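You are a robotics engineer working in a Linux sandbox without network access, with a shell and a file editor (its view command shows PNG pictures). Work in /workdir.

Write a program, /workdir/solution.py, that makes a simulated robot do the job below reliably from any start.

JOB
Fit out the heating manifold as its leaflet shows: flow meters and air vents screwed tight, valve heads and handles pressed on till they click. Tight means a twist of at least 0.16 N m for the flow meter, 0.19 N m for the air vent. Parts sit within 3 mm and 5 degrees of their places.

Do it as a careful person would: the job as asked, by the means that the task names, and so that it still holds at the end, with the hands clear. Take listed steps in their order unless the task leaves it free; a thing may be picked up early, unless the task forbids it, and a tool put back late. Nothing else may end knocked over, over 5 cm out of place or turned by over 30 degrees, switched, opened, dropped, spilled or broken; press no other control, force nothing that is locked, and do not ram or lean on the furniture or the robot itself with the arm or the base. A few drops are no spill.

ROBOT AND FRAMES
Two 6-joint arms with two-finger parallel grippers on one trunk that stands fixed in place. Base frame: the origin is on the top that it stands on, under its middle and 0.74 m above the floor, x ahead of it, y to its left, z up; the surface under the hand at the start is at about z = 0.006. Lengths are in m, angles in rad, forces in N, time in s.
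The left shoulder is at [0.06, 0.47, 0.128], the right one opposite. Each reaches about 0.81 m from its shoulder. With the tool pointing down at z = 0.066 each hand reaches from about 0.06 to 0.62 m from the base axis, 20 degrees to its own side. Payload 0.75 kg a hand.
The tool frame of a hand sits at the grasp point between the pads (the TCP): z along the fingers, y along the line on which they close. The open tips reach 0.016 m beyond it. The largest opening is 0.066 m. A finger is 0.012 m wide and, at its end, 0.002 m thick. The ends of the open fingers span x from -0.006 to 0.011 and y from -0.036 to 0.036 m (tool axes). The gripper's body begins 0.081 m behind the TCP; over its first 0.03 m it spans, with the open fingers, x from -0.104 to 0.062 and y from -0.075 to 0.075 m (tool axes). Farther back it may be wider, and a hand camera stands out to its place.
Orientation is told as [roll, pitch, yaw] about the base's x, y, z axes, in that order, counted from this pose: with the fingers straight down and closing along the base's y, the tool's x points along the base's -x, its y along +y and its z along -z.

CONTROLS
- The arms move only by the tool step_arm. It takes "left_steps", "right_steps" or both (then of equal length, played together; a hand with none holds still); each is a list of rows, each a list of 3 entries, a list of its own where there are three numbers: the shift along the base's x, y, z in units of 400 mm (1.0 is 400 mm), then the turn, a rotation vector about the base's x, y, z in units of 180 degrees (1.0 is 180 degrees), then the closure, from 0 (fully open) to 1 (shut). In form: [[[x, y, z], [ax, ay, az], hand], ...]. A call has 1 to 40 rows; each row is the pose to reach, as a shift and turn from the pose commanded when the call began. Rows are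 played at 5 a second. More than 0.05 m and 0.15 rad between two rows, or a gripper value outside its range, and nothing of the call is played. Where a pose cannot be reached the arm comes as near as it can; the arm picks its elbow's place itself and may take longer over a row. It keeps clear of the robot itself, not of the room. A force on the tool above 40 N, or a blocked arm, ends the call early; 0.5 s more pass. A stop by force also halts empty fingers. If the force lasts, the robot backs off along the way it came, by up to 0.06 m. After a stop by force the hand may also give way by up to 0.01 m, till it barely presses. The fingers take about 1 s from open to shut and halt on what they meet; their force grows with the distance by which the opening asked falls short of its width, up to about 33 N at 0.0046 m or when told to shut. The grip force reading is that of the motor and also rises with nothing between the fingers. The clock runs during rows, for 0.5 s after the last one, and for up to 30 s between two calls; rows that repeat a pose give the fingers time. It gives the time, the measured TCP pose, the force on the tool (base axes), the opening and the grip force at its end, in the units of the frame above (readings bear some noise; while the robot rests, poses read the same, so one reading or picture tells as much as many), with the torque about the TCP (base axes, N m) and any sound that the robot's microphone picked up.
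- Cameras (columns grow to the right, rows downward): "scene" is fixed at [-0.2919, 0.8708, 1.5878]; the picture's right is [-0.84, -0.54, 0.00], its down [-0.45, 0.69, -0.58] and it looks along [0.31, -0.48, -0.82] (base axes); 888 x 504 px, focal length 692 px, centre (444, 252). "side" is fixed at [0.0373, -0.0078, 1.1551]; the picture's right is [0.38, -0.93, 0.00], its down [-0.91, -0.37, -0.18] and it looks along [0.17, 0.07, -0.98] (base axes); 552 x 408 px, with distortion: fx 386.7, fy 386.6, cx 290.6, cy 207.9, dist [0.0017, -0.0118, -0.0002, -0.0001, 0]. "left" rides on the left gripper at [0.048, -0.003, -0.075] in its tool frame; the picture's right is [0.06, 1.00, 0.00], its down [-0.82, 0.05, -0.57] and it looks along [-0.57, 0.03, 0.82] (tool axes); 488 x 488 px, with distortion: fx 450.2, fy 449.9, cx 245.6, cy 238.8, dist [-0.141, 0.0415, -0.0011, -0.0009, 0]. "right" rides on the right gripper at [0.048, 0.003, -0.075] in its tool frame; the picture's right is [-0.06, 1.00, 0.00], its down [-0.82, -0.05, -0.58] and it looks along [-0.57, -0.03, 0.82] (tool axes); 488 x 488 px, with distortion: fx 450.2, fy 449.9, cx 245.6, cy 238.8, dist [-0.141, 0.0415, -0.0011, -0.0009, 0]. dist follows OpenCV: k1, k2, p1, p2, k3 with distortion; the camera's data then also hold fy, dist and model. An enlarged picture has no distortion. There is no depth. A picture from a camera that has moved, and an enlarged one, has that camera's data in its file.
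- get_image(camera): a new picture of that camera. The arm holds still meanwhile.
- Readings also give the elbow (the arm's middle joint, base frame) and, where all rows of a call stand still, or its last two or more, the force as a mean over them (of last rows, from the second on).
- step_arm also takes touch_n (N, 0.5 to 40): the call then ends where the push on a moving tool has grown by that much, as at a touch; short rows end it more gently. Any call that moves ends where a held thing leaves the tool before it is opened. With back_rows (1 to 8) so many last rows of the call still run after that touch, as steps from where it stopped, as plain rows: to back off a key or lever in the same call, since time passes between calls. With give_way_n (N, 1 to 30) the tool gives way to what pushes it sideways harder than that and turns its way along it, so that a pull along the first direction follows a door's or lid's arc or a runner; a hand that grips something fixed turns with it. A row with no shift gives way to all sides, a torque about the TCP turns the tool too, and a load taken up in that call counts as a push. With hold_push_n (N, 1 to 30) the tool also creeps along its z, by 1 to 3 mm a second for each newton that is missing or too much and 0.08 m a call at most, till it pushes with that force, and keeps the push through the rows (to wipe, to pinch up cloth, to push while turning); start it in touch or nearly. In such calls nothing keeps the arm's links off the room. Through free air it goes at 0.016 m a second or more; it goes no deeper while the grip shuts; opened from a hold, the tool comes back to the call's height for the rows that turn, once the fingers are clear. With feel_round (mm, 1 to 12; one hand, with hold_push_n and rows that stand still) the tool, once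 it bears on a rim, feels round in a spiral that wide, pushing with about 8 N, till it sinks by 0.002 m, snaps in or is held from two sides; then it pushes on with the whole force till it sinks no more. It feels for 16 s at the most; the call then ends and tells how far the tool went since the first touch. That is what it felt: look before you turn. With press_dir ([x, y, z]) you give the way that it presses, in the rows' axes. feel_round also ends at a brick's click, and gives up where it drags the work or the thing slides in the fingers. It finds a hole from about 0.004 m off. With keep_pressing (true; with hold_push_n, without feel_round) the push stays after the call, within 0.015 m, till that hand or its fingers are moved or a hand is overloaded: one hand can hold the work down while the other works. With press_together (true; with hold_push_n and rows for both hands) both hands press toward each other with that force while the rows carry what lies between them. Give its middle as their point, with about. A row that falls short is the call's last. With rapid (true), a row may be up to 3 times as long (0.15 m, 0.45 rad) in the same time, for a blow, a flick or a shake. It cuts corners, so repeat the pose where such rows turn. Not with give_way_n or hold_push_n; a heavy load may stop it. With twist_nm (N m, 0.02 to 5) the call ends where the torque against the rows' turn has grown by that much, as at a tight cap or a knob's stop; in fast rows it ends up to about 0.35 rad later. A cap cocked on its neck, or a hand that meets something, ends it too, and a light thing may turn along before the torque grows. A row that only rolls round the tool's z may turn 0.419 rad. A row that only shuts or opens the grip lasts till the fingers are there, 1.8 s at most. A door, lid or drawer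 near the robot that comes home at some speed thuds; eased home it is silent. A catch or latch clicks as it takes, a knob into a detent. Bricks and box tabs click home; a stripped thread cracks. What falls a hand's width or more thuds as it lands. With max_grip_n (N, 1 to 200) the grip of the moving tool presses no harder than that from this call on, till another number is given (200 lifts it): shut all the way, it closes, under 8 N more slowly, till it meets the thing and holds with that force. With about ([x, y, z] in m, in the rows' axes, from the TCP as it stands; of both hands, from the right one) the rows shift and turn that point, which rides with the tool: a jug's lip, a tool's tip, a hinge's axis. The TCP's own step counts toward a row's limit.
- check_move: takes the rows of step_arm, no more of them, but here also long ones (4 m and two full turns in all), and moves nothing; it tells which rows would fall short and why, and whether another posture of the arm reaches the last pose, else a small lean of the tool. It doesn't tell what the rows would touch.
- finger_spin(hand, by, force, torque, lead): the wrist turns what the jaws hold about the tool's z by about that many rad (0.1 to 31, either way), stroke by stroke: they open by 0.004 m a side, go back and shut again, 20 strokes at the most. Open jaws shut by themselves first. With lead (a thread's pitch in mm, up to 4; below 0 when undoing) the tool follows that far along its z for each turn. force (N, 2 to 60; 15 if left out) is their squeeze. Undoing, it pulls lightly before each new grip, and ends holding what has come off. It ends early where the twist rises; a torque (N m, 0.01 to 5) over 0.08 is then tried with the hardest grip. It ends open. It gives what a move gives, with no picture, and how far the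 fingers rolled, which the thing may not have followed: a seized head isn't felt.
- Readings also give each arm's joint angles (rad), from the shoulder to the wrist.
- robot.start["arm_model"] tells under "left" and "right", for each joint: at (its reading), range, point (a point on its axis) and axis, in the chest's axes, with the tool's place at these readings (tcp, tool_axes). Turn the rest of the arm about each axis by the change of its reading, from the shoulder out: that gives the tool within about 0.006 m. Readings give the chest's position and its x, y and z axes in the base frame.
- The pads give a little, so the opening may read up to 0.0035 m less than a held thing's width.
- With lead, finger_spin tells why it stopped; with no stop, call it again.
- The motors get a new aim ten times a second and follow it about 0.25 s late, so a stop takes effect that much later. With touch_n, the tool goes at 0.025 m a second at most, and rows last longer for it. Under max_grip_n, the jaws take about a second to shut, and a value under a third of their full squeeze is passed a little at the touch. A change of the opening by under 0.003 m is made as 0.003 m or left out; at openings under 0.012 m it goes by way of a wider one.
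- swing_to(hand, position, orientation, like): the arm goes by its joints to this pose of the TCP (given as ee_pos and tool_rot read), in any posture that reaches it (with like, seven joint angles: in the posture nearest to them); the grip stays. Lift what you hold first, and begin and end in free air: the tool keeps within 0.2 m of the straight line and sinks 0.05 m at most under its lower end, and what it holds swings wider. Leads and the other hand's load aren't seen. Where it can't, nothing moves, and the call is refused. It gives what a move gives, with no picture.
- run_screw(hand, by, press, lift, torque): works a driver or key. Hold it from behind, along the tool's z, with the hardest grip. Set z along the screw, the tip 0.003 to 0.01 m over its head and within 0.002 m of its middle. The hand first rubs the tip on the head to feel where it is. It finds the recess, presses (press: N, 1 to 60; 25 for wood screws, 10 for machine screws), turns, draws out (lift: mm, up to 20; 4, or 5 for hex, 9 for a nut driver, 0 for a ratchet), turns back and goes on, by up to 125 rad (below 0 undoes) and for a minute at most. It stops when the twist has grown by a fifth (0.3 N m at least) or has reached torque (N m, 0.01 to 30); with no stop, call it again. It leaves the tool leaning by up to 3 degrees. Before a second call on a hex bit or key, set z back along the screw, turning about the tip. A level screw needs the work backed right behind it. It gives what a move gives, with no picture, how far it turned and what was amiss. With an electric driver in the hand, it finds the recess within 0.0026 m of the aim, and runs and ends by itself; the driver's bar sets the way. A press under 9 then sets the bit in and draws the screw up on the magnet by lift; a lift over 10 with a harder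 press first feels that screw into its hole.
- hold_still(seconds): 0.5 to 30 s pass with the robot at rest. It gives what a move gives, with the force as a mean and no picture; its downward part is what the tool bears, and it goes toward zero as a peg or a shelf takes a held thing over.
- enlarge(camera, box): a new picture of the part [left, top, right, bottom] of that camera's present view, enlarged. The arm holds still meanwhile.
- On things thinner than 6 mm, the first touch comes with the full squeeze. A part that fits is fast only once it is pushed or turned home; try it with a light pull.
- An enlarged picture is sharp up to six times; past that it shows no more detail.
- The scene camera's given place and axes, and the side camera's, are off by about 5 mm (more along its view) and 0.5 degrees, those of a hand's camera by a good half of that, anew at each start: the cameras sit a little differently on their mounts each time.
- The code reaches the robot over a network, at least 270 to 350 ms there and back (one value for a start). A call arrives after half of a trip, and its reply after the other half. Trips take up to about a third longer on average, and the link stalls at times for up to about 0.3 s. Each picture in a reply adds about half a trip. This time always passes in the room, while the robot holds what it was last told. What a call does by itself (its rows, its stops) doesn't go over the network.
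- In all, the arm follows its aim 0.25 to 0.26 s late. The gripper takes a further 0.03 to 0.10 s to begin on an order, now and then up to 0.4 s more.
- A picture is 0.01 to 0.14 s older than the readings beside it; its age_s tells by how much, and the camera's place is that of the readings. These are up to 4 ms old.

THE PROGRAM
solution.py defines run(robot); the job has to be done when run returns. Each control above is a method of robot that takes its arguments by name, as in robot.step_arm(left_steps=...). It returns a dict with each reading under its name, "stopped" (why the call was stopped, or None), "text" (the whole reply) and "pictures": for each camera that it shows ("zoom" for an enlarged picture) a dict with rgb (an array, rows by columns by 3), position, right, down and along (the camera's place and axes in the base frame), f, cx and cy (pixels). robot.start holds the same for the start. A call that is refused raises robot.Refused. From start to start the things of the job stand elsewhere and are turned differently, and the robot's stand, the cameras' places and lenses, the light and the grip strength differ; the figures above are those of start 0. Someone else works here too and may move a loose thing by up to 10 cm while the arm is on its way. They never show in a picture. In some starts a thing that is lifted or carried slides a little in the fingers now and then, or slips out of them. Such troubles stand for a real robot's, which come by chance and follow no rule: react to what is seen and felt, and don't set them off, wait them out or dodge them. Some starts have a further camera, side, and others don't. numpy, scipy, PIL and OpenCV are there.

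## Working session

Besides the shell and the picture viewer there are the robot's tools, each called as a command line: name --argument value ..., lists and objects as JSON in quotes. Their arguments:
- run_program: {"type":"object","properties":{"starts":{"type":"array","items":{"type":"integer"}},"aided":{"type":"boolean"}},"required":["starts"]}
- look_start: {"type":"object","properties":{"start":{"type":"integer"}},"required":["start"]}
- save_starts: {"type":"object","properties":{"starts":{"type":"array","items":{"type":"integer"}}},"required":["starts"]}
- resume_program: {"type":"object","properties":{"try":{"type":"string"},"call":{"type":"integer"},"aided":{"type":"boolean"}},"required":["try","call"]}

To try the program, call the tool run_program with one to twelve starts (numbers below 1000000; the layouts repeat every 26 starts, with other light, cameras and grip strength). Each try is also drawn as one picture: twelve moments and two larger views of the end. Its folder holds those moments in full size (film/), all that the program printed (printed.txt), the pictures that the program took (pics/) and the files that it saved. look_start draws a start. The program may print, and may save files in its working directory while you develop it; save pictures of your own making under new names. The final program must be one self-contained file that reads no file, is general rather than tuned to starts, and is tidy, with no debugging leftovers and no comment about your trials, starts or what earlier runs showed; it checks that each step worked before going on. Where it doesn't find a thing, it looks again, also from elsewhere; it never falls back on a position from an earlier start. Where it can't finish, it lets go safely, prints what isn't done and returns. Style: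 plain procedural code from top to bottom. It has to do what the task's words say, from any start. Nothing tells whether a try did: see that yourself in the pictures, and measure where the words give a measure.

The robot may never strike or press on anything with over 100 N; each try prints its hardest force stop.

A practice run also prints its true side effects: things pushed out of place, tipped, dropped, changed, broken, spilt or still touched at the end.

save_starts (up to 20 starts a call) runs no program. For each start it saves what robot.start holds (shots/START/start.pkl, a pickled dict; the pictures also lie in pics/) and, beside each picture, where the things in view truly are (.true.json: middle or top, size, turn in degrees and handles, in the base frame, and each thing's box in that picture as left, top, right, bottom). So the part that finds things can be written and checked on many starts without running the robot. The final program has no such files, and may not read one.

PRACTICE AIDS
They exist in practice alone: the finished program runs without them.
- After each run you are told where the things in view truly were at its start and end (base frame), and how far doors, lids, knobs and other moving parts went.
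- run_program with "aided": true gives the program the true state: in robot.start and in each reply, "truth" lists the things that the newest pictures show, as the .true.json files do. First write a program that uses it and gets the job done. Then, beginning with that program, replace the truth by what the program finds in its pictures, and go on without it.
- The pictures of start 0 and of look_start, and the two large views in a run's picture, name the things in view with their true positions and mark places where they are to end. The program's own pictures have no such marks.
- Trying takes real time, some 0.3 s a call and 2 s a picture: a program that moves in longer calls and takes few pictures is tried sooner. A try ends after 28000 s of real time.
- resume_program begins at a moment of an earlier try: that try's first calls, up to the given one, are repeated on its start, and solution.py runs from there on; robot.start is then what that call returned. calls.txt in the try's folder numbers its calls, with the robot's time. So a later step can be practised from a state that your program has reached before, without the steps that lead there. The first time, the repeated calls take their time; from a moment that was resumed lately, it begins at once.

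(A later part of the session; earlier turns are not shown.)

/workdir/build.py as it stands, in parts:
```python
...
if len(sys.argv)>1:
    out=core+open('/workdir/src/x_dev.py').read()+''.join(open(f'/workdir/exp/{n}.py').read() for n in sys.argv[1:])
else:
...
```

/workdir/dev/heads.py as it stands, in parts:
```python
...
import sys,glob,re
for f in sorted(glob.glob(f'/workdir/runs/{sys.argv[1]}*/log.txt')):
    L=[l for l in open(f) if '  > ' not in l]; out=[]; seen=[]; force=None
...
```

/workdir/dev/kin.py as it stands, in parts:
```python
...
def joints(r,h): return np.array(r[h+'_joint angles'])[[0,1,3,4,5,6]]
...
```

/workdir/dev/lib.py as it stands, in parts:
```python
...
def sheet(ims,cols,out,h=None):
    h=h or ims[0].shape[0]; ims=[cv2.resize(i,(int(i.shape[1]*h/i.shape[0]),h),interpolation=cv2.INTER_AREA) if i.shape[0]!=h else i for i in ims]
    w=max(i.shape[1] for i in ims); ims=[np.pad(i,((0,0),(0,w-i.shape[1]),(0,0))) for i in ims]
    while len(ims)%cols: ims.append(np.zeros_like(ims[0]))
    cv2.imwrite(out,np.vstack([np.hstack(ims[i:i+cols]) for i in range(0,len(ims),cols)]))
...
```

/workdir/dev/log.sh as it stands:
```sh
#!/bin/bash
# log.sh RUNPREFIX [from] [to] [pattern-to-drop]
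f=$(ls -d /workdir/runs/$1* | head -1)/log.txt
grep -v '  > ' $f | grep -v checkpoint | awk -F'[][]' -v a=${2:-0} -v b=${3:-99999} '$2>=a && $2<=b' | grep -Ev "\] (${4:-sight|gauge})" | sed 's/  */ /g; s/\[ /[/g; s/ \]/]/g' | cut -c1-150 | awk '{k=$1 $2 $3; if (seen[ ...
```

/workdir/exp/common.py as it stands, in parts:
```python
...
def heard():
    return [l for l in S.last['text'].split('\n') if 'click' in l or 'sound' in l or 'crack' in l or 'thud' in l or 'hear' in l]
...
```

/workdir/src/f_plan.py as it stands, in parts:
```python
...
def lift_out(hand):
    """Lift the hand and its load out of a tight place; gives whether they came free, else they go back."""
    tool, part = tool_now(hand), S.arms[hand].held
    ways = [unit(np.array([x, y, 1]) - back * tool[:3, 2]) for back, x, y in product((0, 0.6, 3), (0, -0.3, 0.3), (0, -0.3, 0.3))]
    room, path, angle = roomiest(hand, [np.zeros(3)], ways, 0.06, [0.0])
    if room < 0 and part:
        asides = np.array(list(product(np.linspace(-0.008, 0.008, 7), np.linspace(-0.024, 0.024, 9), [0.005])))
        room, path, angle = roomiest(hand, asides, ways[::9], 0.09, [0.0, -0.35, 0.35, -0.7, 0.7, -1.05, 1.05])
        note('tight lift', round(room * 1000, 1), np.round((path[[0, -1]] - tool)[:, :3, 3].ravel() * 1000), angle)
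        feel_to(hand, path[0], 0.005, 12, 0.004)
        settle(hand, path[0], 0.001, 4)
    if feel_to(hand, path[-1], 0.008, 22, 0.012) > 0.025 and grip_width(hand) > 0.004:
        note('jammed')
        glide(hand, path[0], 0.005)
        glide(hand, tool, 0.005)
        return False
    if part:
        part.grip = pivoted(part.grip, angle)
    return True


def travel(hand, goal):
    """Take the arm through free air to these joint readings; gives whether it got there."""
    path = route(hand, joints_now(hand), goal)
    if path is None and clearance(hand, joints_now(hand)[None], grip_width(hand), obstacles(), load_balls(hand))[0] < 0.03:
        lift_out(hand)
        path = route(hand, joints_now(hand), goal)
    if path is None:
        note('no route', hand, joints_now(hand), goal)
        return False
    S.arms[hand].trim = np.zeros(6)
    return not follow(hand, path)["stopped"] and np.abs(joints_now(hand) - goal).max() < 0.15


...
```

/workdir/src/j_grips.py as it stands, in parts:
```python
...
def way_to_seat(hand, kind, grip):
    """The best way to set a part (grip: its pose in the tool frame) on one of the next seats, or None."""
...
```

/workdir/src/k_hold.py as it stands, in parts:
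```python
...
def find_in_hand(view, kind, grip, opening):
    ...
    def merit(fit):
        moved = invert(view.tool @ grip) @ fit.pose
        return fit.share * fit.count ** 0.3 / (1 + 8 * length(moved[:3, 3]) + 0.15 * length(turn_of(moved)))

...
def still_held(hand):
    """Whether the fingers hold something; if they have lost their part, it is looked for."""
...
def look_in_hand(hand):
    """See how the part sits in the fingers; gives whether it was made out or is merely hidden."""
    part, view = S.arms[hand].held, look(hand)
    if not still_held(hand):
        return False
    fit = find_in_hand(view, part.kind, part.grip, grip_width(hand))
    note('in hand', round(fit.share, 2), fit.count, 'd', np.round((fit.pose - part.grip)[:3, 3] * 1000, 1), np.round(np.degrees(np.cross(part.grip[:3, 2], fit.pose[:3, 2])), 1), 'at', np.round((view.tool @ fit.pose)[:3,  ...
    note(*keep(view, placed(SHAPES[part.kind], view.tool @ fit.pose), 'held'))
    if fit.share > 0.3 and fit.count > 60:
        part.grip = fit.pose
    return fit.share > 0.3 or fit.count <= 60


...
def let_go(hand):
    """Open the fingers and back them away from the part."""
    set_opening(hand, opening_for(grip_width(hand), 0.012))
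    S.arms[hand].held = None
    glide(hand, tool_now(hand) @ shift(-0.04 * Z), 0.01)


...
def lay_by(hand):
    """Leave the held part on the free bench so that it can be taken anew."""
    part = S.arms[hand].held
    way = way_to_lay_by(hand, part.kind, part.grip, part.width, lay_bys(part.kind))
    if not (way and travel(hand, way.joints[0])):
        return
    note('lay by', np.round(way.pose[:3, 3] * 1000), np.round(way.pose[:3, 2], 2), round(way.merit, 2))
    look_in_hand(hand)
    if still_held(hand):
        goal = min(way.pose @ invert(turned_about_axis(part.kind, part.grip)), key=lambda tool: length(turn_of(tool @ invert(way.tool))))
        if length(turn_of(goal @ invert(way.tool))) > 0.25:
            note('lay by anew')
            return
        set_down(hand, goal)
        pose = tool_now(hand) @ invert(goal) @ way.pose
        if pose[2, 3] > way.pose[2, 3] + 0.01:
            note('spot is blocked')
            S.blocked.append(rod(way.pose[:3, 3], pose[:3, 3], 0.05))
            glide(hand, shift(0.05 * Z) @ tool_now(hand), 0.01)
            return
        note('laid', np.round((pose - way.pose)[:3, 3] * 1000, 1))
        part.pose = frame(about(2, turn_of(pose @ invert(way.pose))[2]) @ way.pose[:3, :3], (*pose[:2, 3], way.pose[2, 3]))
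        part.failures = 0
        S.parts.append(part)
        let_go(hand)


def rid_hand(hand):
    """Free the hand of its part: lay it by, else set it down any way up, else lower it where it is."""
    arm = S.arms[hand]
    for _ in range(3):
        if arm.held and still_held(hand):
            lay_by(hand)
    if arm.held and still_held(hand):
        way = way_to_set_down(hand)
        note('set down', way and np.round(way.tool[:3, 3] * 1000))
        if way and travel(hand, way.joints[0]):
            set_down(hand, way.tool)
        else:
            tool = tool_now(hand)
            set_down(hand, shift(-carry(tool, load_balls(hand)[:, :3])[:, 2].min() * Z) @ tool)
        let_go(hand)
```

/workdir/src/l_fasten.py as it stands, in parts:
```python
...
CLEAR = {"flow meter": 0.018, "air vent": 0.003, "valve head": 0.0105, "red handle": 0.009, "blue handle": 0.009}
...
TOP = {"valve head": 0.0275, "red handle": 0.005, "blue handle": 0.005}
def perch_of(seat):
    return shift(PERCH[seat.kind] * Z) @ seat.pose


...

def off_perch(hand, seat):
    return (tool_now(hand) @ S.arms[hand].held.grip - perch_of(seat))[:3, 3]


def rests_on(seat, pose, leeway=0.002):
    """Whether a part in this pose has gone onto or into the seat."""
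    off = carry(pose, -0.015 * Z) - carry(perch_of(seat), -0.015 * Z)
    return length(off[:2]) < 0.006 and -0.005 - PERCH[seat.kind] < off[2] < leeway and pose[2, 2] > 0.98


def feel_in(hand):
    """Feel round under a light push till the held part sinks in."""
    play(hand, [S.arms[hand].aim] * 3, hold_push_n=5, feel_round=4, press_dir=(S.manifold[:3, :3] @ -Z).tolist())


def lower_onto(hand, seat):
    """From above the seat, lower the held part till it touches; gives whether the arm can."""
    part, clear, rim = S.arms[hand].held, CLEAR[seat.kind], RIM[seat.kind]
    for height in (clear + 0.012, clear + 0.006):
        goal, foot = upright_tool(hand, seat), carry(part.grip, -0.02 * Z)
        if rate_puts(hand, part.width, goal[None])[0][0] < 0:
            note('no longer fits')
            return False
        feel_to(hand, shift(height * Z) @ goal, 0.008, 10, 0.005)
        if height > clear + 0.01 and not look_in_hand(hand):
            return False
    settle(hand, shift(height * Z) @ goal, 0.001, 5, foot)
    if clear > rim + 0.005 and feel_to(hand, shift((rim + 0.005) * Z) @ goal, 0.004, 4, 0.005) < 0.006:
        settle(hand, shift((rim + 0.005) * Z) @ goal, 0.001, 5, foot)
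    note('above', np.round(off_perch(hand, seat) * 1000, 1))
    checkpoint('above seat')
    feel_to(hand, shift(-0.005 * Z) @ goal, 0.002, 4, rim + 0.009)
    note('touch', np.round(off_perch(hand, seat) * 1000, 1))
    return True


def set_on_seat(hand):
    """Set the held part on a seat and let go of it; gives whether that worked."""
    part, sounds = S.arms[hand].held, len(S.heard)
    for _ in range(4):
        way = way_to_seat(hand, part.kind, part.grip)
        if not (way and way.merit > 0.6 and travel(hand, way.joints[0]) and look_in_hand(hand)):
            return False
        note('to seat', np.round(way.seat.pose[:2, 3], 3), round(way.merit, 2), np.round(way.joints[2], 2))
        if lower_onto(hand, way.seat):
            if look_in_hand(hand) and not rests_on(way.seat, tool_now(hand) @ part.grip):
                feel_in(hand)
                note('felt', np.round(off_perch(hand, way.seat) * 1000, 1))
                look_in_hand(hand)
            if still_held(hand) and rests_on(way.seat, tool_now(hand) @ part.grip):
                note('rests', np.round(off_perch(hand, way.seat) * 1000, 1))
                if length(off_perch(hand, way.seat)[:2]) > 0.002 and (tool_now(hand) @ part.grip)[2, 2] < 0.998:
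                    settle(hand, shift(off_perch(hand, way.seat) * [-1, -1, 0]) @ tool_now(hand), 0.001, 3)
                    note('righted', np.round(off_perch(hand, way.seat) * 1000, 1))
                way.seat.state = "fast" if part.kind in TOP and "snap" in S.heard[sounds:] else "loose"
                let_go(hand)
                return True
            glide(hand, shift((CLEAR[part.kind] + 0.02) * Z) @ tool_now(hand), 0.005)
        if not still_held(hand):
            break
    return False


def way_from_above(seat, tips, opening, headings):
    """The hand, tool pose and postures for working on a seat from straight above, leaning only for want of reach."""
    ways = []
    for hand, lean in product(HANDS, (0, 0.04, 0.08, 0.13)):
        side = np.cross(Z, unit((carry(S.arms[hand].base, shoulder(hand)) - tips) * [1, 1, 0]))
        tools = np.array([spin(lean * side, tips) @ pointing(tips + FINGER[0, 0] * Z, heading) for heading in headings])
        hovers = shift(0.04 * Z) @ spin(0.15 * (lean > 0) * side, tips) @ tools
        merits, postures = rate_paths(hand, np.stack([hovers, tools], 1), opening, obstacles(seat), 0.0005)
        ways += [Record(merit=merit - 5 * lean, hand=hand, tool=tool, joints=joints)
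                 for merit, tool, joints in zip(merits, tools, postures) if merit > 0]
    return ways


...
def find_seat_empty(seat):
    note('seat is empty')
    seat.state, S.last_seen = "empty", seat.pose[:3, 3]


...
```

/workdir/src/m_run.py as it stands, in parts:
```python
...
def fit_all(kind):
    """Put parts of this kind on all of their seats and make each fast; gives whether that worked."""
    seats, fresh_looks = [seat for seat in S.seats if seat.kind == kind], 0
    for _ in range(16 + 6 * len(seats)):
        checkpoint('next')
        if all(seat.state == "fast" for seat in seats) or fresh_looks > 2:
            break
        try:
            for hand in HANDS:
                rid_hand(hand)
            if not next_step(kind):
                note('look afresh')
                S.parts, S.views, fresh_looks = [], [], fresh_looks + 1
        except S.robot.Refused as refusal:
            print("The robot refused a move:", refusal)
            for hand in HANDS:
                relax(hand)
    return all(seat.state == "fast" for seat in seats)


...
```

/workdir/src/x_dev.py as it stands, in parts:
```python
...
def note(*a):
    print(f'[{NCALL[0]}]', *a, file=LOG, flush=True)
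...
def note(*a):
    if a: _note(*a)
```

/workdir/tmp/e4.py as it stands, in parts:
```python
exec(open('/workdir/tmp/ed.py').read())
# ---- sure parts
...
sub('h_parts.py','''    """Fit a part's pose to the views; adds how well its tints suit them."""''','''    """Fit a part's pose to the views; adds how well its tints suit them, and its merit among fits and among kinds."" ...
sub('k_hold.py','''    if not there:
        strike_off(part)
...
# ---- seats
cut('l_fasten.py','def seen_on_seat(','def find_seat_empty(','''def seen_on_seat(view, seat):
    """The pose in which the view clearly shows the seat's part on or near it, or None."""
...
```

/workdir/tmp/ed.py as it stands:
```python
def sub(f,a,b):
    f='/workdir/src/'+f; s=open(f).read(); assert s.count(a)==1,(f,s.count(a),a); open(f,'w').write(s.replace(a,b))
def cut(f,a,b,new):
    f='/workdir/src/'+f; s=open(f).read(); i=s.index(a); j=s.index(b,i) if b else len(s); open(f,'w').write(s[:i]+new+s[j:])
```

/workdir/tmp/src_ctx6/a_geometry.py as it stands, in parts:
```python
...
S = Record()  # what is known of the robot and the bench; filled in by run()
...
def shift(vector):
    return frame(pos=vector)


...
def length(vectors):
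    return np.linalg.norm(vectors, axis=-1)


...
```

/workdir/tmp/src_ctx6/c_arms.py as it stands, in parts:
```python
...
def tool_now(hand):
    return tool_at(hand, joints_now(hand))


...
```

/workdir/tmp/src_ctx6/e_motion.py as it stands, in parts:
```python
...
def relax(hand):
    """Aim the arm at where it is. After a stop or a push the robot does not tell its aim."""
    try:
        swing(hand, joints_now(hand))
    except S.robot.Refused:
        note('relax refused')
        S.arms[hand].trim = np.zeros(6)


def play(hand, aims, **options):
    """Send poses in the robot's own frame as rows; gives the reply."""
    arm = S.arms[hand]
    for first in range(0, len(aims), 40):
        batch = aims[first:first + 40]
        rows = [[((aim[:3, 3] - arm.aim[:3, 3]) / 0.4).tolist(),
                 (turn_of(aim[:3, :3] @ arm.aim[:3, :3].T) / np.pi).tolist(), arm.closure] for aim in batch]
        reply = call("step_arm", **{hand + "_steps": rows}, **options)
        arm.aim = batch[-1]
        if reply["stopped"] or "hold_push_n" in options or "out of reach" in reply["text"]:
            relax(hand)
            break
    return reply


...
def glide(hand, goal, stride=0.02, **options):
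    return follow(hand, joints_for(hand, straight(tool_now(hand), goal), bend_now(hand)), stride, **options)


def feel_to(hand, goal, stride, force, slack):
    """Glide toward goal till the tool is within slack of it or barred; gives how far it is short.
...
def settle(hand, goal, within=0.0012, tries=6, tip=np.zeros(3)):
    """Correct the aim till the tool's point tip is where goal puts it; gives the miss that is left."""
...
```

```bash
cd /workdir && python3 - <<'EOF'
exec(open('/workdir/dev/lib.py').read())
ims=[cv2.imread(f'/workdir/runs/037_start2/spy/{n:04d}_h.jpg')[0:330,100:430] for n in (343,347,360,368)]
ims=[cv2.resize(i,None,fx=1.25,fy=1.25,interpolation=cv2.INTER_CUBIC) for i in ims]
sheet(ims,4,'/workdir/tmp/a.png')
EOF
cat tmp/d6.py | head -40
```

```text
exec(open('/workdir/dev/lib.py').read())
import re
for run in sys.argv[1:]:
    d=glob.glob(f'/workdir/runs/{run}*')[0]; log=open(d+'/log.txt').read()
    ns=[int(m[1]) for m in re.finditer(r'\[(\d+)\] rests',log)]+([309,327,346] if '28' in run else [])
    for n in ns:
        if not os.path.exists(f'{d}/views/{n:04d}.pkl'): continue
        v=load_view(f'{d}/views/{n:04d}.pkl'); part=S.arms[v.hand].held
        if part.kind !="flow meter": continue
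        f=find_in_hand(v,part.kind,part.grip,grip_width(v.hand))
        q0=v.tool@part.grip; q=v.tool@f.pose; seat=min(HOMES[part.kind],key=lambda h:length(h[:3,3]-q[:3,3]))
        print(n,part.kind[:4],'%.2f %d'%(f.share,f.count),np.round((carry(q0,-0.02*Z)-carry(seat,-0.02*Z))*1000,1),np.round((carry(q,-0.02*Z)-carry(seat,-0.02*Z))*1000,1),np.round(np.degrees(q[:2,2]),1))
```

View /workdir/tmp/a.png

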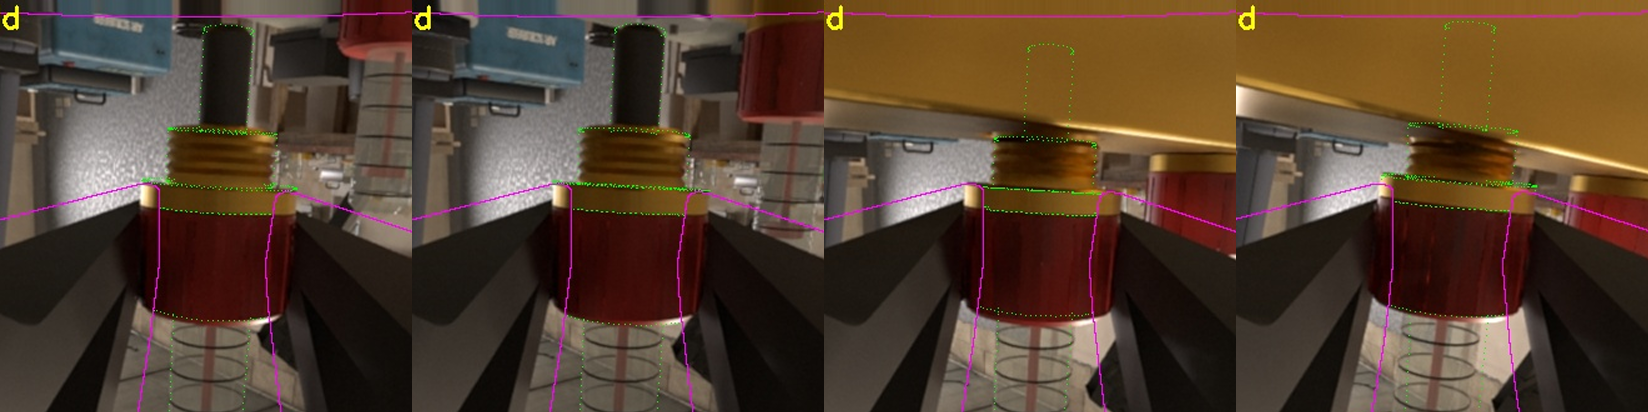

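```bash
cd /workdir && python3 - <<'EOF'
import glob,re,numpy as np
num=lambda s:np.array([float(x) for x in re.findall(r'-?\d+\.?\d*',s)])
n=0;big=[]
for f in sorted(glob.glob('/workdir/runs/03[679]*/log.txt')):
    prev='';kind=''
    for l in open(f):
        if '  > ' in l or 'checkpoint' in l: continue
        if '] choose' in l or '] pinch' in l: kind=l.split()[3]
        if '] in hand' in l:
            v=num(l.split('in hand')[1]); n+=1
            if np.linalg.norm(v[2:5])>4 or v[0]<0.35: print(f.split('/')[-2],l.split()[0],kind,'after',prev,v[0],int(v[1]),v[2:5],v[6])
        prev=l.split()[1]
print(n)
EOF
dev/log.sh 037_start10 118 140 | cut -c1-130; grep '^\[130\]' runs/037_start10/log.txt | head -1 | cut -c300-600
```

```text
036_start31 [128] meter after at 0.18 363 [-7.9  0.2 15.7] -2.2
036_start31 [131] meter after lay 0.2 330 [11.2 -0.1 -8.5] -2.4
036_start31 [178] vent after at 0.23 443 [  8.9   0.2 -11.8] -0.4
036_start31 [182] vent after lay 0.23 541 [-5.2 -0.3 13.8] 0.2
036_start31 [872] head after in 0.45 476 [-0.2 -0.2 -4.4] -4.2
036_start33 [152] vent after tight 0.31 739 [-6.5  0.   8.2] 23.0
036_start33 [155] vent after lay 0.36 741 [-3.5  0.1  3.8] 0.2
036_start33 [803] head after touch 0.88 17 [-14.5   0.1  -8.4] -33.5
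036_start33 [807] head after felt 0.0 0 [-0.  0.  0.] 0.0
037_start10 [288] meter after tight 0.6 450 [-2.4  0.3  4.2] -35.3
037_start10 [687] head after in 0.67 515 [-2.8 -0.1 -5.2] -0.2
037_start11 [78] vent after at 0.32 486 [-3.5 -0.4 11.2] 0.4
037_start11 [81] vent after lay 0.23 487 [ 0.8 -0.1 -0.9] -0.0
037_start12 [80] vent after at 0.31 581 [-0.5 -0.4  0.2] 0.1
037_start12 [1117] head after in 0.66 280 [ 3.7 -0.1  2. ] 11.7
037_start16 [80] vent after at 0.36 697 [-8.8  0.   4. ] -1.6
037_start16 [83] vent after lay 0.32 704 [-0.1  0.1 -5. ] 0.2
037_start2 [83] vent after tight 0.27 496 [-9.2  0.1  7.3] 8.5
037_start2 [360] meter after touch 0.7 541 [-3.8  0.3  7.4] -1.2
037_start2 [368] meter after in 0.42 425 [ 4.2  0.1 -3.8] 3.5
037_start2 [953] head after lay 0.61 523 [-0.8 -0.  -4.3] -0.9
739
[122] above [-0.4 0.4 17.6]
[125] early touch 20.5
[127] touch [-1.9 0.4 9.4]
[129] in hand 0.74 407 d [-0.1 -0. 0.1] [-0.1 -0.2 -0.2] at [42.8 -74.6 137.7] [-1.3 -0.8]
[131] felt [1.1 -2.7 -1.]
[133] in hand 0.69 382 d [0.6 0.2 1.3] [0.4 -1.1 0.8] at [45.5 -76.5 128.7] [-0.2 -0.8]
[133] rests [0.5 -1.5 -0.3]
[140] on seat 0.82 314 [-0.1 0.3 4.8] [0.1 -0. -0.]
[140] screw left 2.0 [0.79 0.45 1.24 0.04 1.47 2.53]
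sed its limit at 40 N (the reading {'the right tool went since the first touch': [0.0034, -0.0038, -0.0034]} 
```

```bash
cd /workdir && cat > tmp/e5.py <<'EOF'
exec(open('/workdir/tmp/ed.py').read())
sub('l_fasten.py','return length(off[:2]) < 0.006 and','return length(off[:2]) < 0.01 and')
cut('l_fasten.py','def set_on_seat(','def way_from_above(','''def draw_off(hand, seat):
    """Lift the held part off the seat with a light pull; gives whether it came, else the hand goes back."""
    start = tool_now(hand)
    if feel_to(hand, shift((CLEAR[seat.kind] + 0.02) * Z) @ start, 0.005, 10, 0.008) < CLEAR[seat.kind] + 0.012:
        return True
    note('caught')
    glide(hand, start, 0.005)
    return False


def set_on_seat(hand):
    """Set the held part on a seat and let go of it; gives whether that worked."""
    part, sounds = S.arms[hand].held, len(S.heard)
    for _ in range(4):
        way = way_to_seat(hand, part.kind, part.grip)
        if not (way and way.merit > 0.6 and travel(hand, way.joints[0]) and look_in_hand(hand)):
            return False
        note('to seat', np.round(way.seat.pose[:2, 3], 3), round(way.merit, 2), np.round(way.joints[2], 2))
        if lower_onto(hand, way.seat):
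            if look_in_hand(hand) and not rests_on(way.seat, tool_now(hand) @ part.grip):
                feel_in(hand)
                note('felt', np.round(off_perch(hand, way.seat) * 1000, 1))
                look_in_hand(hand)
            pose, clicked = tool_now(hand) @ part.grip, part.kind in TOP and "snap" in S.heard[sounds:]
            if still_held(hand) and (clicked or rests_on(way.seat, pose) or not draw_off(hand, way.seat)):
                note('rests', np.round(off_perch(hand, way.seat) * 1000, 1), np.round(np.degrees(pose[:2, 2]), 1))
                if pose[2, 2] < 0.997 and not clicked:
                    settle(hand, shift(pose[:3, 2] * [-0.025, -0.025, 0]) @ tool_now(hand), 0.001, 3)
                way.seat.state = "fast" if clicked else "loose"
                let_go(hand)
                return True
        if not still_held(hand):
            break
    return False


''')
sub('l_fasten.py','''def off_perch(hand, seat):
    return (tool_now(hand) @ S.arms[hand].held.grip - perch_of(seat))[:3, 3]


''','')
open('/workdir/src/x_dev.py','a').write('''

def off_perch(hand, seat):
    return (tool_now(hand) @ S.arms[hand].held.grip - perch_of(seat))[:3, 3]
''')
sub('k_hold.py','''    if fit.share > 0.3 and fit.count > 60:
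        part.grip = fit.pose
    return fit.share > 0.3 or fit.count <= 60
''','''    made_out = fit.count > 60 and fit.share > min(0.3 + 15 * length((fit.pose - part.grip)[:3, 3]), 0.45)
    if made_out:
        part.grip = fit.pose
    return made_out or fit.count <= 60
''')
sub('k_hold.py','(1 + 8 * length(moved[:3, 3])','(1 + 14 * length(moved[:3, 3])')
EOF
python3 tmp/e5.py && python3 build.py full && cat > dev/sum.py <<'EOF'
"""sum.py PREFIX: what was out of the ordinary in each run"""
import sys,glob,re,collections
for f in sorted(glob.glob(f'/workdir/runs/{sys.argv[1]}*/log.txt')):
    ev=collections.defaultdict(list); tw=[]; last=None
    for l in open(f):
        n=l[1:l.find(']')]
        if 'crack' in l: ev['CRACK'].append(n)
        if 'passed its limit' in l: ev['forcestop'].append(n)
        if '  > ' in l:
            if 'out of reach' in l or 'blocked' in l: ev['blocked'].append(n)
            continue
        for k in ('lost','amiss','seat is empty','no route','jammed','tight lift','set down','spot is blocked','caught','look afresh','unsure','pinch','no longer fits','lay by anew','relax refused','loose'):
            if re.search(r'\] '+k,l) or k=='loose' and l.endswith('loose\n'): ev[k].append(n)
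        if '] twist' in l: last=l.split()[4]
        if '] SEAT' in l and ('meter' in l or 'vent' in l): tw.append(last)
    print(f.split('/')[-2],n,'twists',' '.join(t[1:4] for t in tw),'|','; '.join(k+' '+','.join(list(dict.fromkeys(v))[:7]) for k,v in ev.items()))
EOF
python3 dev/sum.py 037
```

```text
2046 lines
037_start10 1155 twists .25 .29 .28 .31 .31 .33 | pinch 67,366,385; forcestop 130; tight lift 281; lost 381
037_start11 1183 twists .29 .28 .28 .27 .32 .33 | pinch 64,973
037_start12 1335 twists .28 .26 .30 .28 .32 .31 | pinch 67,396; tight lift 407; lost 418; look afresh 585
037_start16 1267 twists .29 .30 .27 .28 .35 .31 | pinch 64,91,145,1038
037_start2 1191 twists .30 .28 .30 .29 .33 .30 | pinch 64; tight lift 75,828; set down 83; forcestop 384,386,388,390
037_start4 1123 twists .36 .27 .27 .27 .35 .34 | loose 695,715,736
037_start6 948 twists .26 .31 .28 | pinch 64; look afresh 581,780,947
037_start9 888 twists .28 .31 .29 .27 .32 .31 | 
```

run_program --starts '[61,57,59,60,66,69,71,72,73,74]'

```text
start 61: the program ran to its end; ended at 2082 s after 1130 calls; force stops 0; side effects: none; picture: runs/040_start61/film.png
truly, at the start (base frame, m): flow meter middle [0.14, -0.157, 0.013], turned -72.0 degrees; flow meter middle [0.128, -0.01, 0.013], turned 121.0 degrees; flow meter middle [0.218, -0.079, 0.013], turned 94.0 degrees; flow meter middle [0.351, -0.355, 0.013], turned -117.0 degrees; air vent middle [0.249, -0.37, 0.016], turned -87.0 degrees; air vent middle [0.184, -0.244, 0.017], turned 62.0 degrees; valve head middle [0.471, 0.093, 0.02], turned -144.0 degrees; valve head middle [0.236, 0.089, 0.02], turned 94.0 degrees; valve head middle [0.044, 0.232, 0.02], turned 48.0 degrees; valve head middle [0.447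, 0.227, 0.02], turned 79.0 degrees; valve handle middle [0.372, 0.407, 0.008], turned 44.0 degrees; valve handle middle [0.247, 0.008, 0.008], turned -98.0 degrees; manifold leaflet middle [0.618, 0.026, 0.133], turned -91.0 degrees; cover screw middle [0.215, -0.455, 0.016], turned -90.0 degrees; consumer unit cover middle [0.355, -0.53, 0.013], turned -90.0 degrees
truly, at the end (base frame, m): flow meter middle [0.39, -0.08, 0.123], turned -42.0 degrees; flow meter middle [0.39, 0.02, 0.123], turned -161.0 degrees; flow meter middle [0.39, -0.03, 0.123], turned 122.0 degrees; flow meter middle [0.39, 0.07, 0.123], turned 65.0 degrees; air vent middle [0.3, -0.14, 0.098], turned -84.0 degrees; air vent middle [0.39, -0.14, 0.132], turned -67.0 degrees; valve head middle [0.3, 0.02, 0.107], turned 148.0 degrees; valve head middle [0.3, -0.079, 0.107], turned 78.0 degrees; valve head middle [0.3, 0.07, 0.107], turned 113.0 degrees; valve head middle [0.3, -0.03, 0.107], turned 138.0 degrees; valve handle middle [0.39, 0.13, 0.126], turned 90.0 degrees; valve handle middle [0.3, 0.13, 0.092], turned 90.0 degrees; consumer unit cover middle [0.355, -0.53, 0.013], turned -90.0 degrees; cover screw middle [0.215, -0.455, 0.016], turned -90.0 degrees; corner glue block middle [0.44, 0.885, 0.153], turned -81.0 degrees

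start 57: the program ran to its end; ended at 2547 s after 1327 calls; force stops 0; side effects: none; picture: runs/040_start57/film.png
truly, at the start (base frame, m): flow meter middle [0.252, -0.163, 0.013], turned -167.0 degrees; flow meter middle [0.246, -0.05, 0.015], turned 157.0 degrees; flow meter middle [0.463, -0.019, 0.013], turned -106.0 degrees; flow meter middle [0.164, -0.203, 0.013], turned -58.0 degrees; air vent middle [0.342, -0.073, 0.029], turned -104.0 degrees; air vent middle [0.175, -0.043, 0.016], turned 68.0 degrees; valve head middle [0.381, 0.389, 0.02], turned -22.0 degrees; valve head middle [0.409, 0.258, 0.02], turned -90.0 degrees; valve head middle [0.344, 0.3, 0.02], turned -5.0 degrees; valve head middle [0.16, 0.095, 0.02], turned 1.0 degrees; valve handle middle [0.085, 0.257, 0.008], turned 17.0 degrees; valve handle middle [0.259, 0.273, 0.008], turned -162.0 degrees; manifold leaflet middle [0.607, -0.009, 0.133], turned -87.0 degrees
truly, at the end (base frame, m): flow meter middle [0.39, -0.08, 0.123], turned -15.0 degrees; flow meter middle [0.39, -0.03, 0.123], turned 70.0 degrees; flow meter middle [0.39, 0.07, 0.123], turned -154.0 degrees; flow meter middle [0.39, 0.02, 0.123], turned -89.0 degrees; air vent middle [0.39, -0.14, 0.132], turned -46.0 degrees; air vent middle [0.3, -0.14, 0.098], turned -56.0 degrees; valve head middle [0.3, -0.03, 0.107], turned 85.0 degrees; valve head middle [0.3, 0.07, 0.107], turned 64.0 degrees; valve head middle [0.3, 0.02, 0.107], turned 133.0 degrees; valve head middle [0.3, -0.08, 0.107], turned -111.0 degrees; valve handle middle [0.39, 0.13, 0.126], turned 91.0 degrees; valve handle middle [0.3, 0.13, 0.092], turned 92.0 degrees; cable grommet middle [0.21, -0.58, 0.023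], turned -90.0 degrees; consumer unit cover middle [0.355, -0.53, 0.013], turned -90.0 degrees; cable grommet middle [0.21, -0.64, 0.023], turned -90.0 degrees; cable grommet middle [0.21, -0.7, 0.023], turned -90.0 degrees

start 59: the program ran to its end; ended at 2421 s after 1323 calls; force stops 0; side effects: none; picture: runs/040_start59/film.png
truly, at the start (base frame, m): flow meter middle [0.482, -0.279, 0.013], turned -100.0 degrees; flow meter middle [0.172, -0.257, 0.013], turned -3.0 degrees; flow meter middle [0.181, -0.161, 0.013], turned -171.0 degrees; flow meter middle [0.271, -0.344, 0.013], turned -177.0 degrees; air vent middle [0.448, -0.355, 0.017], turned 84.0 degrees; air vent middle [0.352, -0.063, 0.029], turned -3.0 degrees; valve head middle [0.244, 0.24, 0.02], turned -42.0 degrees; valve head middle [0.136, 0.33, 0.02], turned 20.0 degrees; valve head middle [0.491, 0.274, 0.02], turned 127.0 degrees; valve head middle [0.185, 0.124, 0.02], turned 99.0 degrees; valve handle middle [0.289, 0.376, 0.008], turned 17.0 degrees; valve handle middle [0.358, 0.231, 0.008], turned -98.0 degrees; manifold leaflet middle [0.616, 0.014, 0.133], turned -89.0 degrees; cover screw middle [0.215, -0.495, 0.016], turned -90.0 degrees; consumer unit cover middle [0.355, -0.53, 0.013], turned -90.0 degrees
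truly, at the end (base frame, m): flow meter middle [0.39, -0.08, 0.123], turned -31.0 degrees; flow meter middle [0.39, -0.03, 0.123], turned -18.0 degrees; flow meter middle [0.39, 0.02, 0.123], turned 0.0 degrees; flow meter middle [0.39, 0.07, 0.123], turned 79.0 degrees; air vent middle [0.39, -0.14, 0.132], turned -2.0 degrees; air vent middle [0.3, -0.14, 0.098], turned -96.0 degrees; valve head middle [0.3, 0.02, 0.107], turned 101.0 degrees; valve head middle [0.3, -0.08, 0.107], turned -87.0 degrees; valve head middle [0.3, -0.03, 0.107], turned 99.0 degrees; valve head middle [0.3, 0.07, 0.107], turned 57.0 degrees; valve handle middle [0.39, 0.13, 0.126], turned -90.0 degrees; valve handle middle [0.3, 0.13, 0.092], turned 90.0 degrees; consumer unit cover middle [0.355, -0.53, 0.013], turned -90.0 degrees; cover screw middle [0.215, -0.495, 0.016], turned -90.0 degrees; cable grommet middle [0.21, -0.64, 0.023], turned -90.0 degrees; cable grommet middle [0.21, -0.7, 0.023], turned -90.0 degrees

start 60: the program ran to its end; ended at 2191 s after 1191 calls; force stops 0; side effects: none; picture: runs/040_start60/film.png
truly, at the start (base frame, m): flow meter middle [0.143, -0.004, 0.013], turned 133.0 degrees; flow meter middle [0.182, -0.135, 0.013], turned 127.0 degrees; flow meter middle [0.461, -0.022, 0.013], turned 29.0 degrees; flow meter middle [0.568, -0.262, 0.013], turned -178.0 degrees; air vent middle [0.238, -0.019, 0.016], turned 160.0 degrees; air vent middle [0.209, -0.197, 0.024], turned 179.0 degrees; valve head middle [0.473, 0.265, 0.02], turned 27.0 degrees; valve head middle [0.219, 0.1, 0.02], turned -8.0 degrees; valve head middle [0.036, 0.316, 0.02], turned 158.0 degrees; valve head middle [0.113, 0.153, 0.02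], turned -180.0 degrees; valve handle middle [0.161, 0.249, 0.008], turned 12.0 degrees; valve handle middle [0.341, 0.466, 0.008], turned -126.0 degrees; manifold leaflet middle [0.614, 0.105, 0.133], turned -90.0 degrees; consumer unit cover middle [0.355, -0.43, 0.013], turned -90.0 degrees
truly, at the end (base frame, m): flow meter middle [0.39, 0.12, 0.123], turned 48.0 degrees; flow meter middle [0.39, 0.02, 0.123], turned -153.0 degrees; flow meter middle [0.39, 0.17, 0.123], turned 151.0 degrees; flow meter middle [0.39, 0.07, 0.123], turned -54.0 degrees; air vent middle [0.3, -0.04, 0.098], turned 75.0 degrees; air vent middle [0.39, -0.04, 0.132], turned -123.0 degrees; valve head middle [0.3, 0.02, 0.107], turned -99.0 degrees; valve head middle [0.301, 0.07, 0.107], turned 102.0 degrees; valve head middle [0.3, 0.12, 0.107], turned -110.0 degrees; valve head middle [0.3, 0.17, 0.107], turned -109.0 degrees; valve handle middle [0.39, 0.23, 0.126], turned -90.0 degrees; valve handle middle [0.3, 0.23, 0.092], turned -90.0 degrees; cable grommet middle [0.21, -0.54, 0.023], turned -90.0 degrees; cable grommet middle [0.21, -0.6, 0.023], turned -90.0 degrees; cable grommet middle [0.21, -0.48, 0.023], turned -90.0 degrees; consumer unit cover middle [0.355, -0.43, 0.013], turned -90.0 degrees

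start 66: the program ran to its end; ended at 2320 s after 1272 calls; force stops 0; side effects: none; picture: runs/040_start66/film.png
truly, at the start (base frame, m): flow meter middle [0.218, -0.234, 0.013], turned 68.0 degrees; flow meter middle [0.246, -0.129, 0.013], turned -117.0 degrees; flow meter middle [0.462, -0.144, 0.013], turned -166.0 degrees; flow meter middle [0.088, -0.211, 0.013], turned -123.0 degrees; air vent middle [0.343, -0.188, 0.016], turned -83.0 degrees; air vent middle [0.434, -0.219, 0.017], turned 92.0 degrees; valve head middle [0.235, 0.158, 0.02], turned 171.0 degrees; valve head middle [0.161, 0.294, 0.02], turned -39.0 degrees; valve head middle [0.233, 0.415, 0.02], turned 9.0 degrees; valve head middle [0.247, 0.043, 0.02], turned 98.0 degrees; valve handle middle [0.159, 0.15, 0.008], turned 127.0 degrees; valve handle middle [0.332, 0.366, 0.008], turned 71.0 degrees; consumer unit cover middle [0.355, -0.53, 0.013], turned -90.0 degrees; manifold leaflet middle [0.621, -0.008, 0.133], turned -90.0 degrees; cable grommet middle [0.21, -0.58, 0.023], turned -90.0 degrees
truly, at the end (base frame, m): flow meter middle [0.39, 0.07, 0.123], turned -88.0 degrees; flow meter middle [0.39, -0.08, 0.123], turned -100.0 degrees; flow meter middle [0.39, -0.03, 0.123], turned -111.0 degrees; flow meter middle [0.39, 0.02, 0.123], turned 163.0 degrees; air vent middle [0.3, -0.14, 0.098], turned -102.0 degrees; air vent middle [0.39, -0.14, 0.132], turned -3.0 degrees; valve head middle [0.3, -0.03, 0.107], turned 151.0 degrees; valve head middle [0.3, 0.02, 0.107], turned 81.0 degrees; valve head middle [0.3, 0.07, 0.107], turned 91.0 degrees; valve head middle [0.3, -0.08, 0.107], turned 81.0 degrees; valve handle middle [0.39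, 0.13, 0.126], turned -90.0 degrees; valve handle middle [0.3, 0.13, 0.092], turned -90.0 degrees; cable grommet middle [0.21, -0.58, 0.023], turned -90.0 degrees; consumer unit cover middle [0.355, -0.53, 0.013], turned -90.0 degrees; cable grommet middle [0.21, -0.64, 0.023], turned -90.0 degrees; cable grommet middle [0.21, -0.7, 0.023], turned -90.0 degrees

start 69: the program ran to its end; ended at 2049 s after 1144 calls; force stops 0; side effects: none; picture: runs/040_start69/film.png
truly, at the start (base frame, m): flow meter middle [0.251, -0.068, 0.013], turned -72.0 degrees; flow meter middle [0.378, -0.354, 0.013], turned -10.0 degrees; flow meter middle [0.557, -0.26, 0.013], turned -77.0 degrees; flow meter middle [0.206, 0.05, 0.013], turned -63.0 degrees; air vent middle [0.284, -0.367, 0.017], turned -150.0 degrees; air vent middle [0.202, -0.214, 0.017], turned 140.0 degrees; valve head middle [0.129, 0.059, 0.02], turned -55.0 degrees; valve head middle [0.462, -0.003, 0.02], turned -152.0 degrees; valve head middle [0.378, 0.223, 0.02], turned 144.0 degrees; valve head middle [0.386, 0.314, 0.02], turned 165.0 degrees; valve handle middle [0.458, 0.14, 0.008], turned 130.0 degrees; valve handle middle [0.308, 0.301, 0.008], turned 50.0 degrees; consumer unit cover middle [0.355, -0.53, 0.013], turned -90.0 degrees; cable grommet middle [0.21, -0.58, 0.023], turned -90.0 degrees; cable grommet middle [0.21, -0.64, 0.023], turned -90.0 degrees; cable grommet middle [0.21, -0.7, 0.023], turned -90.0 degrees
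truly, at the end (base frame, m): flow meter middle [0.39, -0.03, 0.123], turned -72.0 degrees; flow meter middle [0.39, 0.07, 0.123], turned 82.0 degrees; flow meter middle [0.39, -0.08, 0.123], turned -96.0 degrees; flow meter middle [0.39, 0.02, 0.123], turned 39.0 degrees; air vent middle [0.39, -0.14, 0.132], turned -50.0 degrees; air vent middle [0.3, -0.14, 0.098], turned -84.0 degrees; valve head middle [0.3, 0.02, 0.107], turned 103.0 degrees; valve head middle [0.3, -0.08, 0.107], turned 123.0 degrees; valve head middle [0.3, 0.07, 0.107], turned 103.0 degrees; valve head middle [0.3, -0.03, 0.107], turned 109.0 degrees; valve handle middle [0.39, 0.13, 0.126], turned 90.0 degrees; valve handle middle [0.3, 0.13, 0.092], turned 91.0 degrees; cable grommet middle [0.21, -0.58, 0.023], turned -90.0 degrees; consumer unit cover middle [0.355, -0.53, 0.013], turned -90.0 degrees; cable grommet middle [0.21, -0.64, 0.023], turned -90.0 degrees; cable grommet middle [0.21, -0.7, 0.023], turned -90.0 degrees

start 71: the program ran to its end; ended at 2055 s after 1121 calls; force stops 0; side effects: none; picture: runs/040_start71/film.png
truly, at the start (base frame, m): flow meter middle [0.295, -0.381, 0.013], turned -21.0 degrees; flow meter middle [0.155, -0.101, 0.013], turned 87.0 degrees; flow meter middle [0.229, -0.349, 0.013], turned -6.0 degrees; flow meter middle [0.363, -0.365, 0.013], turned -55.0 degrees; air vent middle [0.471, -0.317, 0.017], turned -18.0 degrees; air vent middle [0.208, -0.235, 0.017], turned 123.0 degrees; valve head middle [0.207, 0.251, 0.02], turned -164.0 degrees; valve head middle [0.2, 0.022, 0.02], turned -31.0 degrees; valve head middle [0.395, 0.327, 0.02], turned 32.0 degrees; valve head middle [0.42, 0.23,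 0.02], turned -89.0 degrees; valve handle middle [0.158, 0.171, 0.008], turned 1.0 degrees; valve handle middle [0.215, 0.331, 0.008], turned 15.0 degrees; manifold leaflet middle [0.613, 0.018, 0.133], turned -93.0 degrees; cover screw middle [0.215, -0.455, 0.016], turned -90.0 degrees; cover screw middle [0.215, -0.495, 0.016], turned -90.0 degrees; consumer unit cover middle [0.355, -0.53, 0.013], turned -90.0 degrees
truly, at the end (base frame, m): flow meter middle [0.39, 0.02, 0.123], turned -64.0 degrees; flow meter middle [0.39, -0.08, 0.123], turned -43.0 degrees; flow meter middle [0.39, 0.07, 0.123], turned 61.0 degrees; flow meter middle [0.39, -0.03, 0.123], turned -64.0 degrees; air vent middle [0.39, -0.14, 0.132], turned -25.0 degrees; air vent middle [0.3, -0.14, 0.098], turned -29.0 degrees; valve head middle [0.3, -0.08, 0.107], turned 130.0 degrees; valve head middle [0.3, 0.07, 0.107], turned 107.0 degrees; valve head middle [0.3, -0.03, 0.107], turned 132.0 degrees; valve head middle [0.3, 0.02, 0.107], turned 98.0 degrees; valve handle middle [0.39, 0.13, 0.126], turned 90.0 degrees; valve handle middle [0.3, 0.13, 0.092], turned 92.0 degrees; cable grommet middle [0.21, -0.58, 0.023], turned -90.0 degrees; consumer unit cover middle [0.355, -0.53, 0.013], turned -90.0 degrees; cover screw middle [0.215, -0.495, 0.016], turned -90.0 degrees; cable grommet middle [0.21, -0.64, 0.023], turned -90.0 degrees

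start 72: the program ran to its end; ended at 2172 s after 1164 calls; force stops 0; side effects: none; picture: runs/040_start72/film.png
truly, at the start (base frame, m): flow meter middle [0.246, 0.039, 0.013], turned -69.0 degrees; flow meter middle [0.179, -0.328, 0.013], turned 164.0 degrees; flow meter middle [0.162, -0.066, 0.013], turned 3.0 degrees; flow meter middle [0.205, -0.142, 0.013], turned 117.0 degrees; air vent middle [0.224, -0.053, 0.017], turned -45.0 degrees; air vent middle [0.443, -0.117, 0.016], turned -9.0 degrees; valve head middle [0.174, 0.244, 0.02], turned -12.0 degrees; valve head middle [0.552, 0.253, 0.02], turned -170.0 degrees; valve head middle [0.103, 0.015, 0.02], turned -75.0 degrees; valve head middle [0.322, 0.26, 0.02], turned 93.0 degrees; valve handle middle [0.46, 0.216, 0.008], turned 164.0 degrees; valve handle middle [0.462, 0.116, 0.008], turned 120.0 degrees; consumer unit cover middle [0.355, -0.53, 0.013], turned -90.0 degrees; cable grommet middle [0.21, -0.58, 0.023], turned -90.0 degrees; cable grommet middle [0.21, -0.64, 0.023], turned -90.0 degrees; cable grommet middle [0.21, -0.7, 0.023], turned -90.0 degrees
truly, at the end (base frame, m): flow meter middle [0.39, 0.02, 0.123], turned 84.0 degrees; flow meter middle [0.39, 0.07, 0.123], turned 101.0 degrees; flow meter middle [0.39, -0.03, 0.123], turned -59.0 degrees; flow meter middle [0.39, -0.08, 0.123], turned -156.0 degrees; air vent middle [0.3, -0.14, 0.098], turned 90.0 degrees; air vent middle [0.39, -0.14, 0.132], turned -32.0 degrees; valve head middle [0.3, -0.03, 0.107], turned 78.0 degrees; valve head middle [0.3, 0.07, 0.107], turned 99.0 degrees; valve head middle [0.3, -0.08, 0.107], turned -101.0 degrees; valve head middle [0.3, 0.02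, 0.107], turned 136.0 degrees; valve handle middle [0.39, 0.13, 0.126], turned -88.0 degrees; valve handle middle [0.3, 0.13, 0.092], turned -90.0 degrees; cable grommet middle [0.21, -0.58, 0.023], turned -90.0 degrees; consumer unit cover middle [0.355, -0.53, 0.013], turned -90.0 degrees; cable grommet middle [0.21, -0.64, 0.023], turned -90.0 degrees; cable grommet middle [0.21, -0.7, 0.023], turned -90.0 degrees

start 73: the program ran to its end; ended at 1302 s after 665 calls; force stops 0; side effects: none; picture: runs/040_start73/film.png
truly, at the start (base frame, m): flow meter middle [0.161, -0.261, 0.013], turned -37.0 degrees; flow meter middle [0.098, -0.055, 0.013], turned -32.0 degrees; flow meter middle [0.136, -0.16, 0.013], turned -70.0 degrees; flow meter middle [0.222, -0.242, 0.013], turned 87.0 degrees; air vent middle [0.443, -0.304, 0.016], turned 11.0 degrees; air vent middle [0.228, -0.043, 0.016], turned -162.0 degrees; valve head middle [0.251, 0.321, 0.02], turned -46.0 degrees; valve head middle [0.378, 0.299, 0.02], turned 9.0 degrees; valve head middle [0.18, 0.191, 0.02], turned 119.0 degrees; valve head middle [0.236, 0.411, 0.02], turned -125.0 degrees; valve handle middle [0.418, 0.415, 0.008], turned -35.0 degrees; valve handle middle [0.204, 0.095, 0.008], turned 164.0 degrees; manifold leaflet middle [0.535, 0.113, 0.133], turned -89.0 degrees; cover screw middle [0.215, -0.405, 0.016], turned -90.0 degrees; cover screw middle [0.215, -0.445, 0.016], turned -90.0 degrees
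truly, at the end (base frame, m): flow meter middle [0.39, 0.07, 0.123], turned -97.0 degrees; flow meter middle [0.39, 0.02, 0.123], turned -99.0 degrees; flow meter middle [0.39, -0.03, 0.123], turned -163.0 degrees; flow meter middle [0.39, 0.12, 0.123], turned 105.0 degrees; air vent middle [0.39, -0.09, 0.132], turned -22.0 degrees; air vent middle [0.013, -0.078, 0.016], turned 6.0 degrees; valve head middle [0.251, 0.321, 0.02], turned -46.0 degrees; valve head middle [0.378, 0.299, 0.02], turned 9.0 degrees; valve head middle [0.18, 0.191, 0.02], turned 119.0 degrees; valve head middle [0.236, 0.411, 0.02], turned -125.0 degrees; valve handle middle [0.418, 0.415, 0.008], turned -35.0 degrees; valve handle middle [0.204, 0.095, 0.008], turned 164.0 degrees; cable grommet middle [0.21, -0.53, 0.023], turned -90.0 degrees; cable grommet middle [0.21, -0.59, 0.023], turned -90.0 degrees; consumer unit cover middle [0.355, -0.48, 0.013], turned -90.0 degrees; cable grommet middle [0.21, -0.65, 0.023], turned -90.0 degrees
Not done: one air vent is not fitted.
Not done: one valve head is not fitted.
Not done: one valve head is not fitted.
Not done: one valve head is not fitted.
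Not done: one valve head is not fitted.
Not done: one red handle is not fitted.
Not done: one blue handle is not fitted.

start 74: the program ran to its end; ended at 2312 s after 1201 calls; force stops 1, the hardest at 40 N; side effects: none; picture: runs/040_start74/film.png
truly, at the start (base frame, m): flow meter middle [0.152, -0.09, 0.013], turned -9.0 degrees; flow meter middle [0.51, -0.249, 0.013], turned 57.0 degrees; flow meter middle [0.416, -0.373, 0.013], turned 105.0 degrees; flow meter middle [0.504, -0.314, 0.013], turned 142.0 degrees; air vent middle [0.238, -0.167, 0.016], turned 129.0 degrees; air vent middle [0.49, -0.098, 0.016], turned -15.0 degrees; valve head middle [0.188, 0.046, 0.02], turned -13.0 degrees; valve head middle [0.347, 0.363, 0.02], turned -56.0 degrees; valve head middle [0.167, 0.264, 0.02], turned -72.0 degrees; valve head middle [0.173, 0.125, 0.02], turned 108.0 degrees; valve handle middle [0.108, 0.355, 0.008], turned -178.0 degrees; valve handle middle [0.384, 0.239, 0.008], turned -85.0 degrees; manifold leaflet middle [0.601, 0.022, 0.133], turned -89.0 degrees; cover screw middle [0.215, -0.455, 0.016], turned -90.0 degrees; cover screw middle [0.215, -0.495, 0.016], turned -90.0 degrees
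truly, at the end (base frame, m): flow meter middle [0.39, -0.08, 0.123], turned -40.0 degrees; flow meter middle [0.39, 0.07, 0.123], turned -165.0 degrees; flow meter middle [0.39, -0.03, 0.123], turned -82.0 degrees; flow meter middle [0.39, 0.02, 0.123], turned -69.0 degrees; air vent middle [0.3, -0.14, 0.098], turned -56.0 degrees; air vent middle [0.39, -0.14, 0.132], turned 167.0 degrees; valve head middle [0.3, -0.08, 0.107], turned -77.0 degrees; valve head middle [0.3, 0.02, 0.107], turned 88.0 degrees; valve head middle [0.3, -0.03, 0.107], turned 100.0 degrees; valve head middle [0.3, 0.07, 0.107], turned 64.0 degrees; valve handle middle [0.39, 0.13, 0.126], turned -89.0 degrees; valve handle middle [0.3, 0.13, 0.092], turned -90.0 degrees; cable grommet middle [0.21, -0.58, 0.023], turned -90.0 degrees; consumer unit cover middle [0.355, -0.53, 0.013], turned -90.0 degrees; cover screw middle [0.215, -0.495, 0.016], turned -90.0 degrees; cable grommet middle [0.21, -0.64, 0.023], turned -90.0 degrees
```

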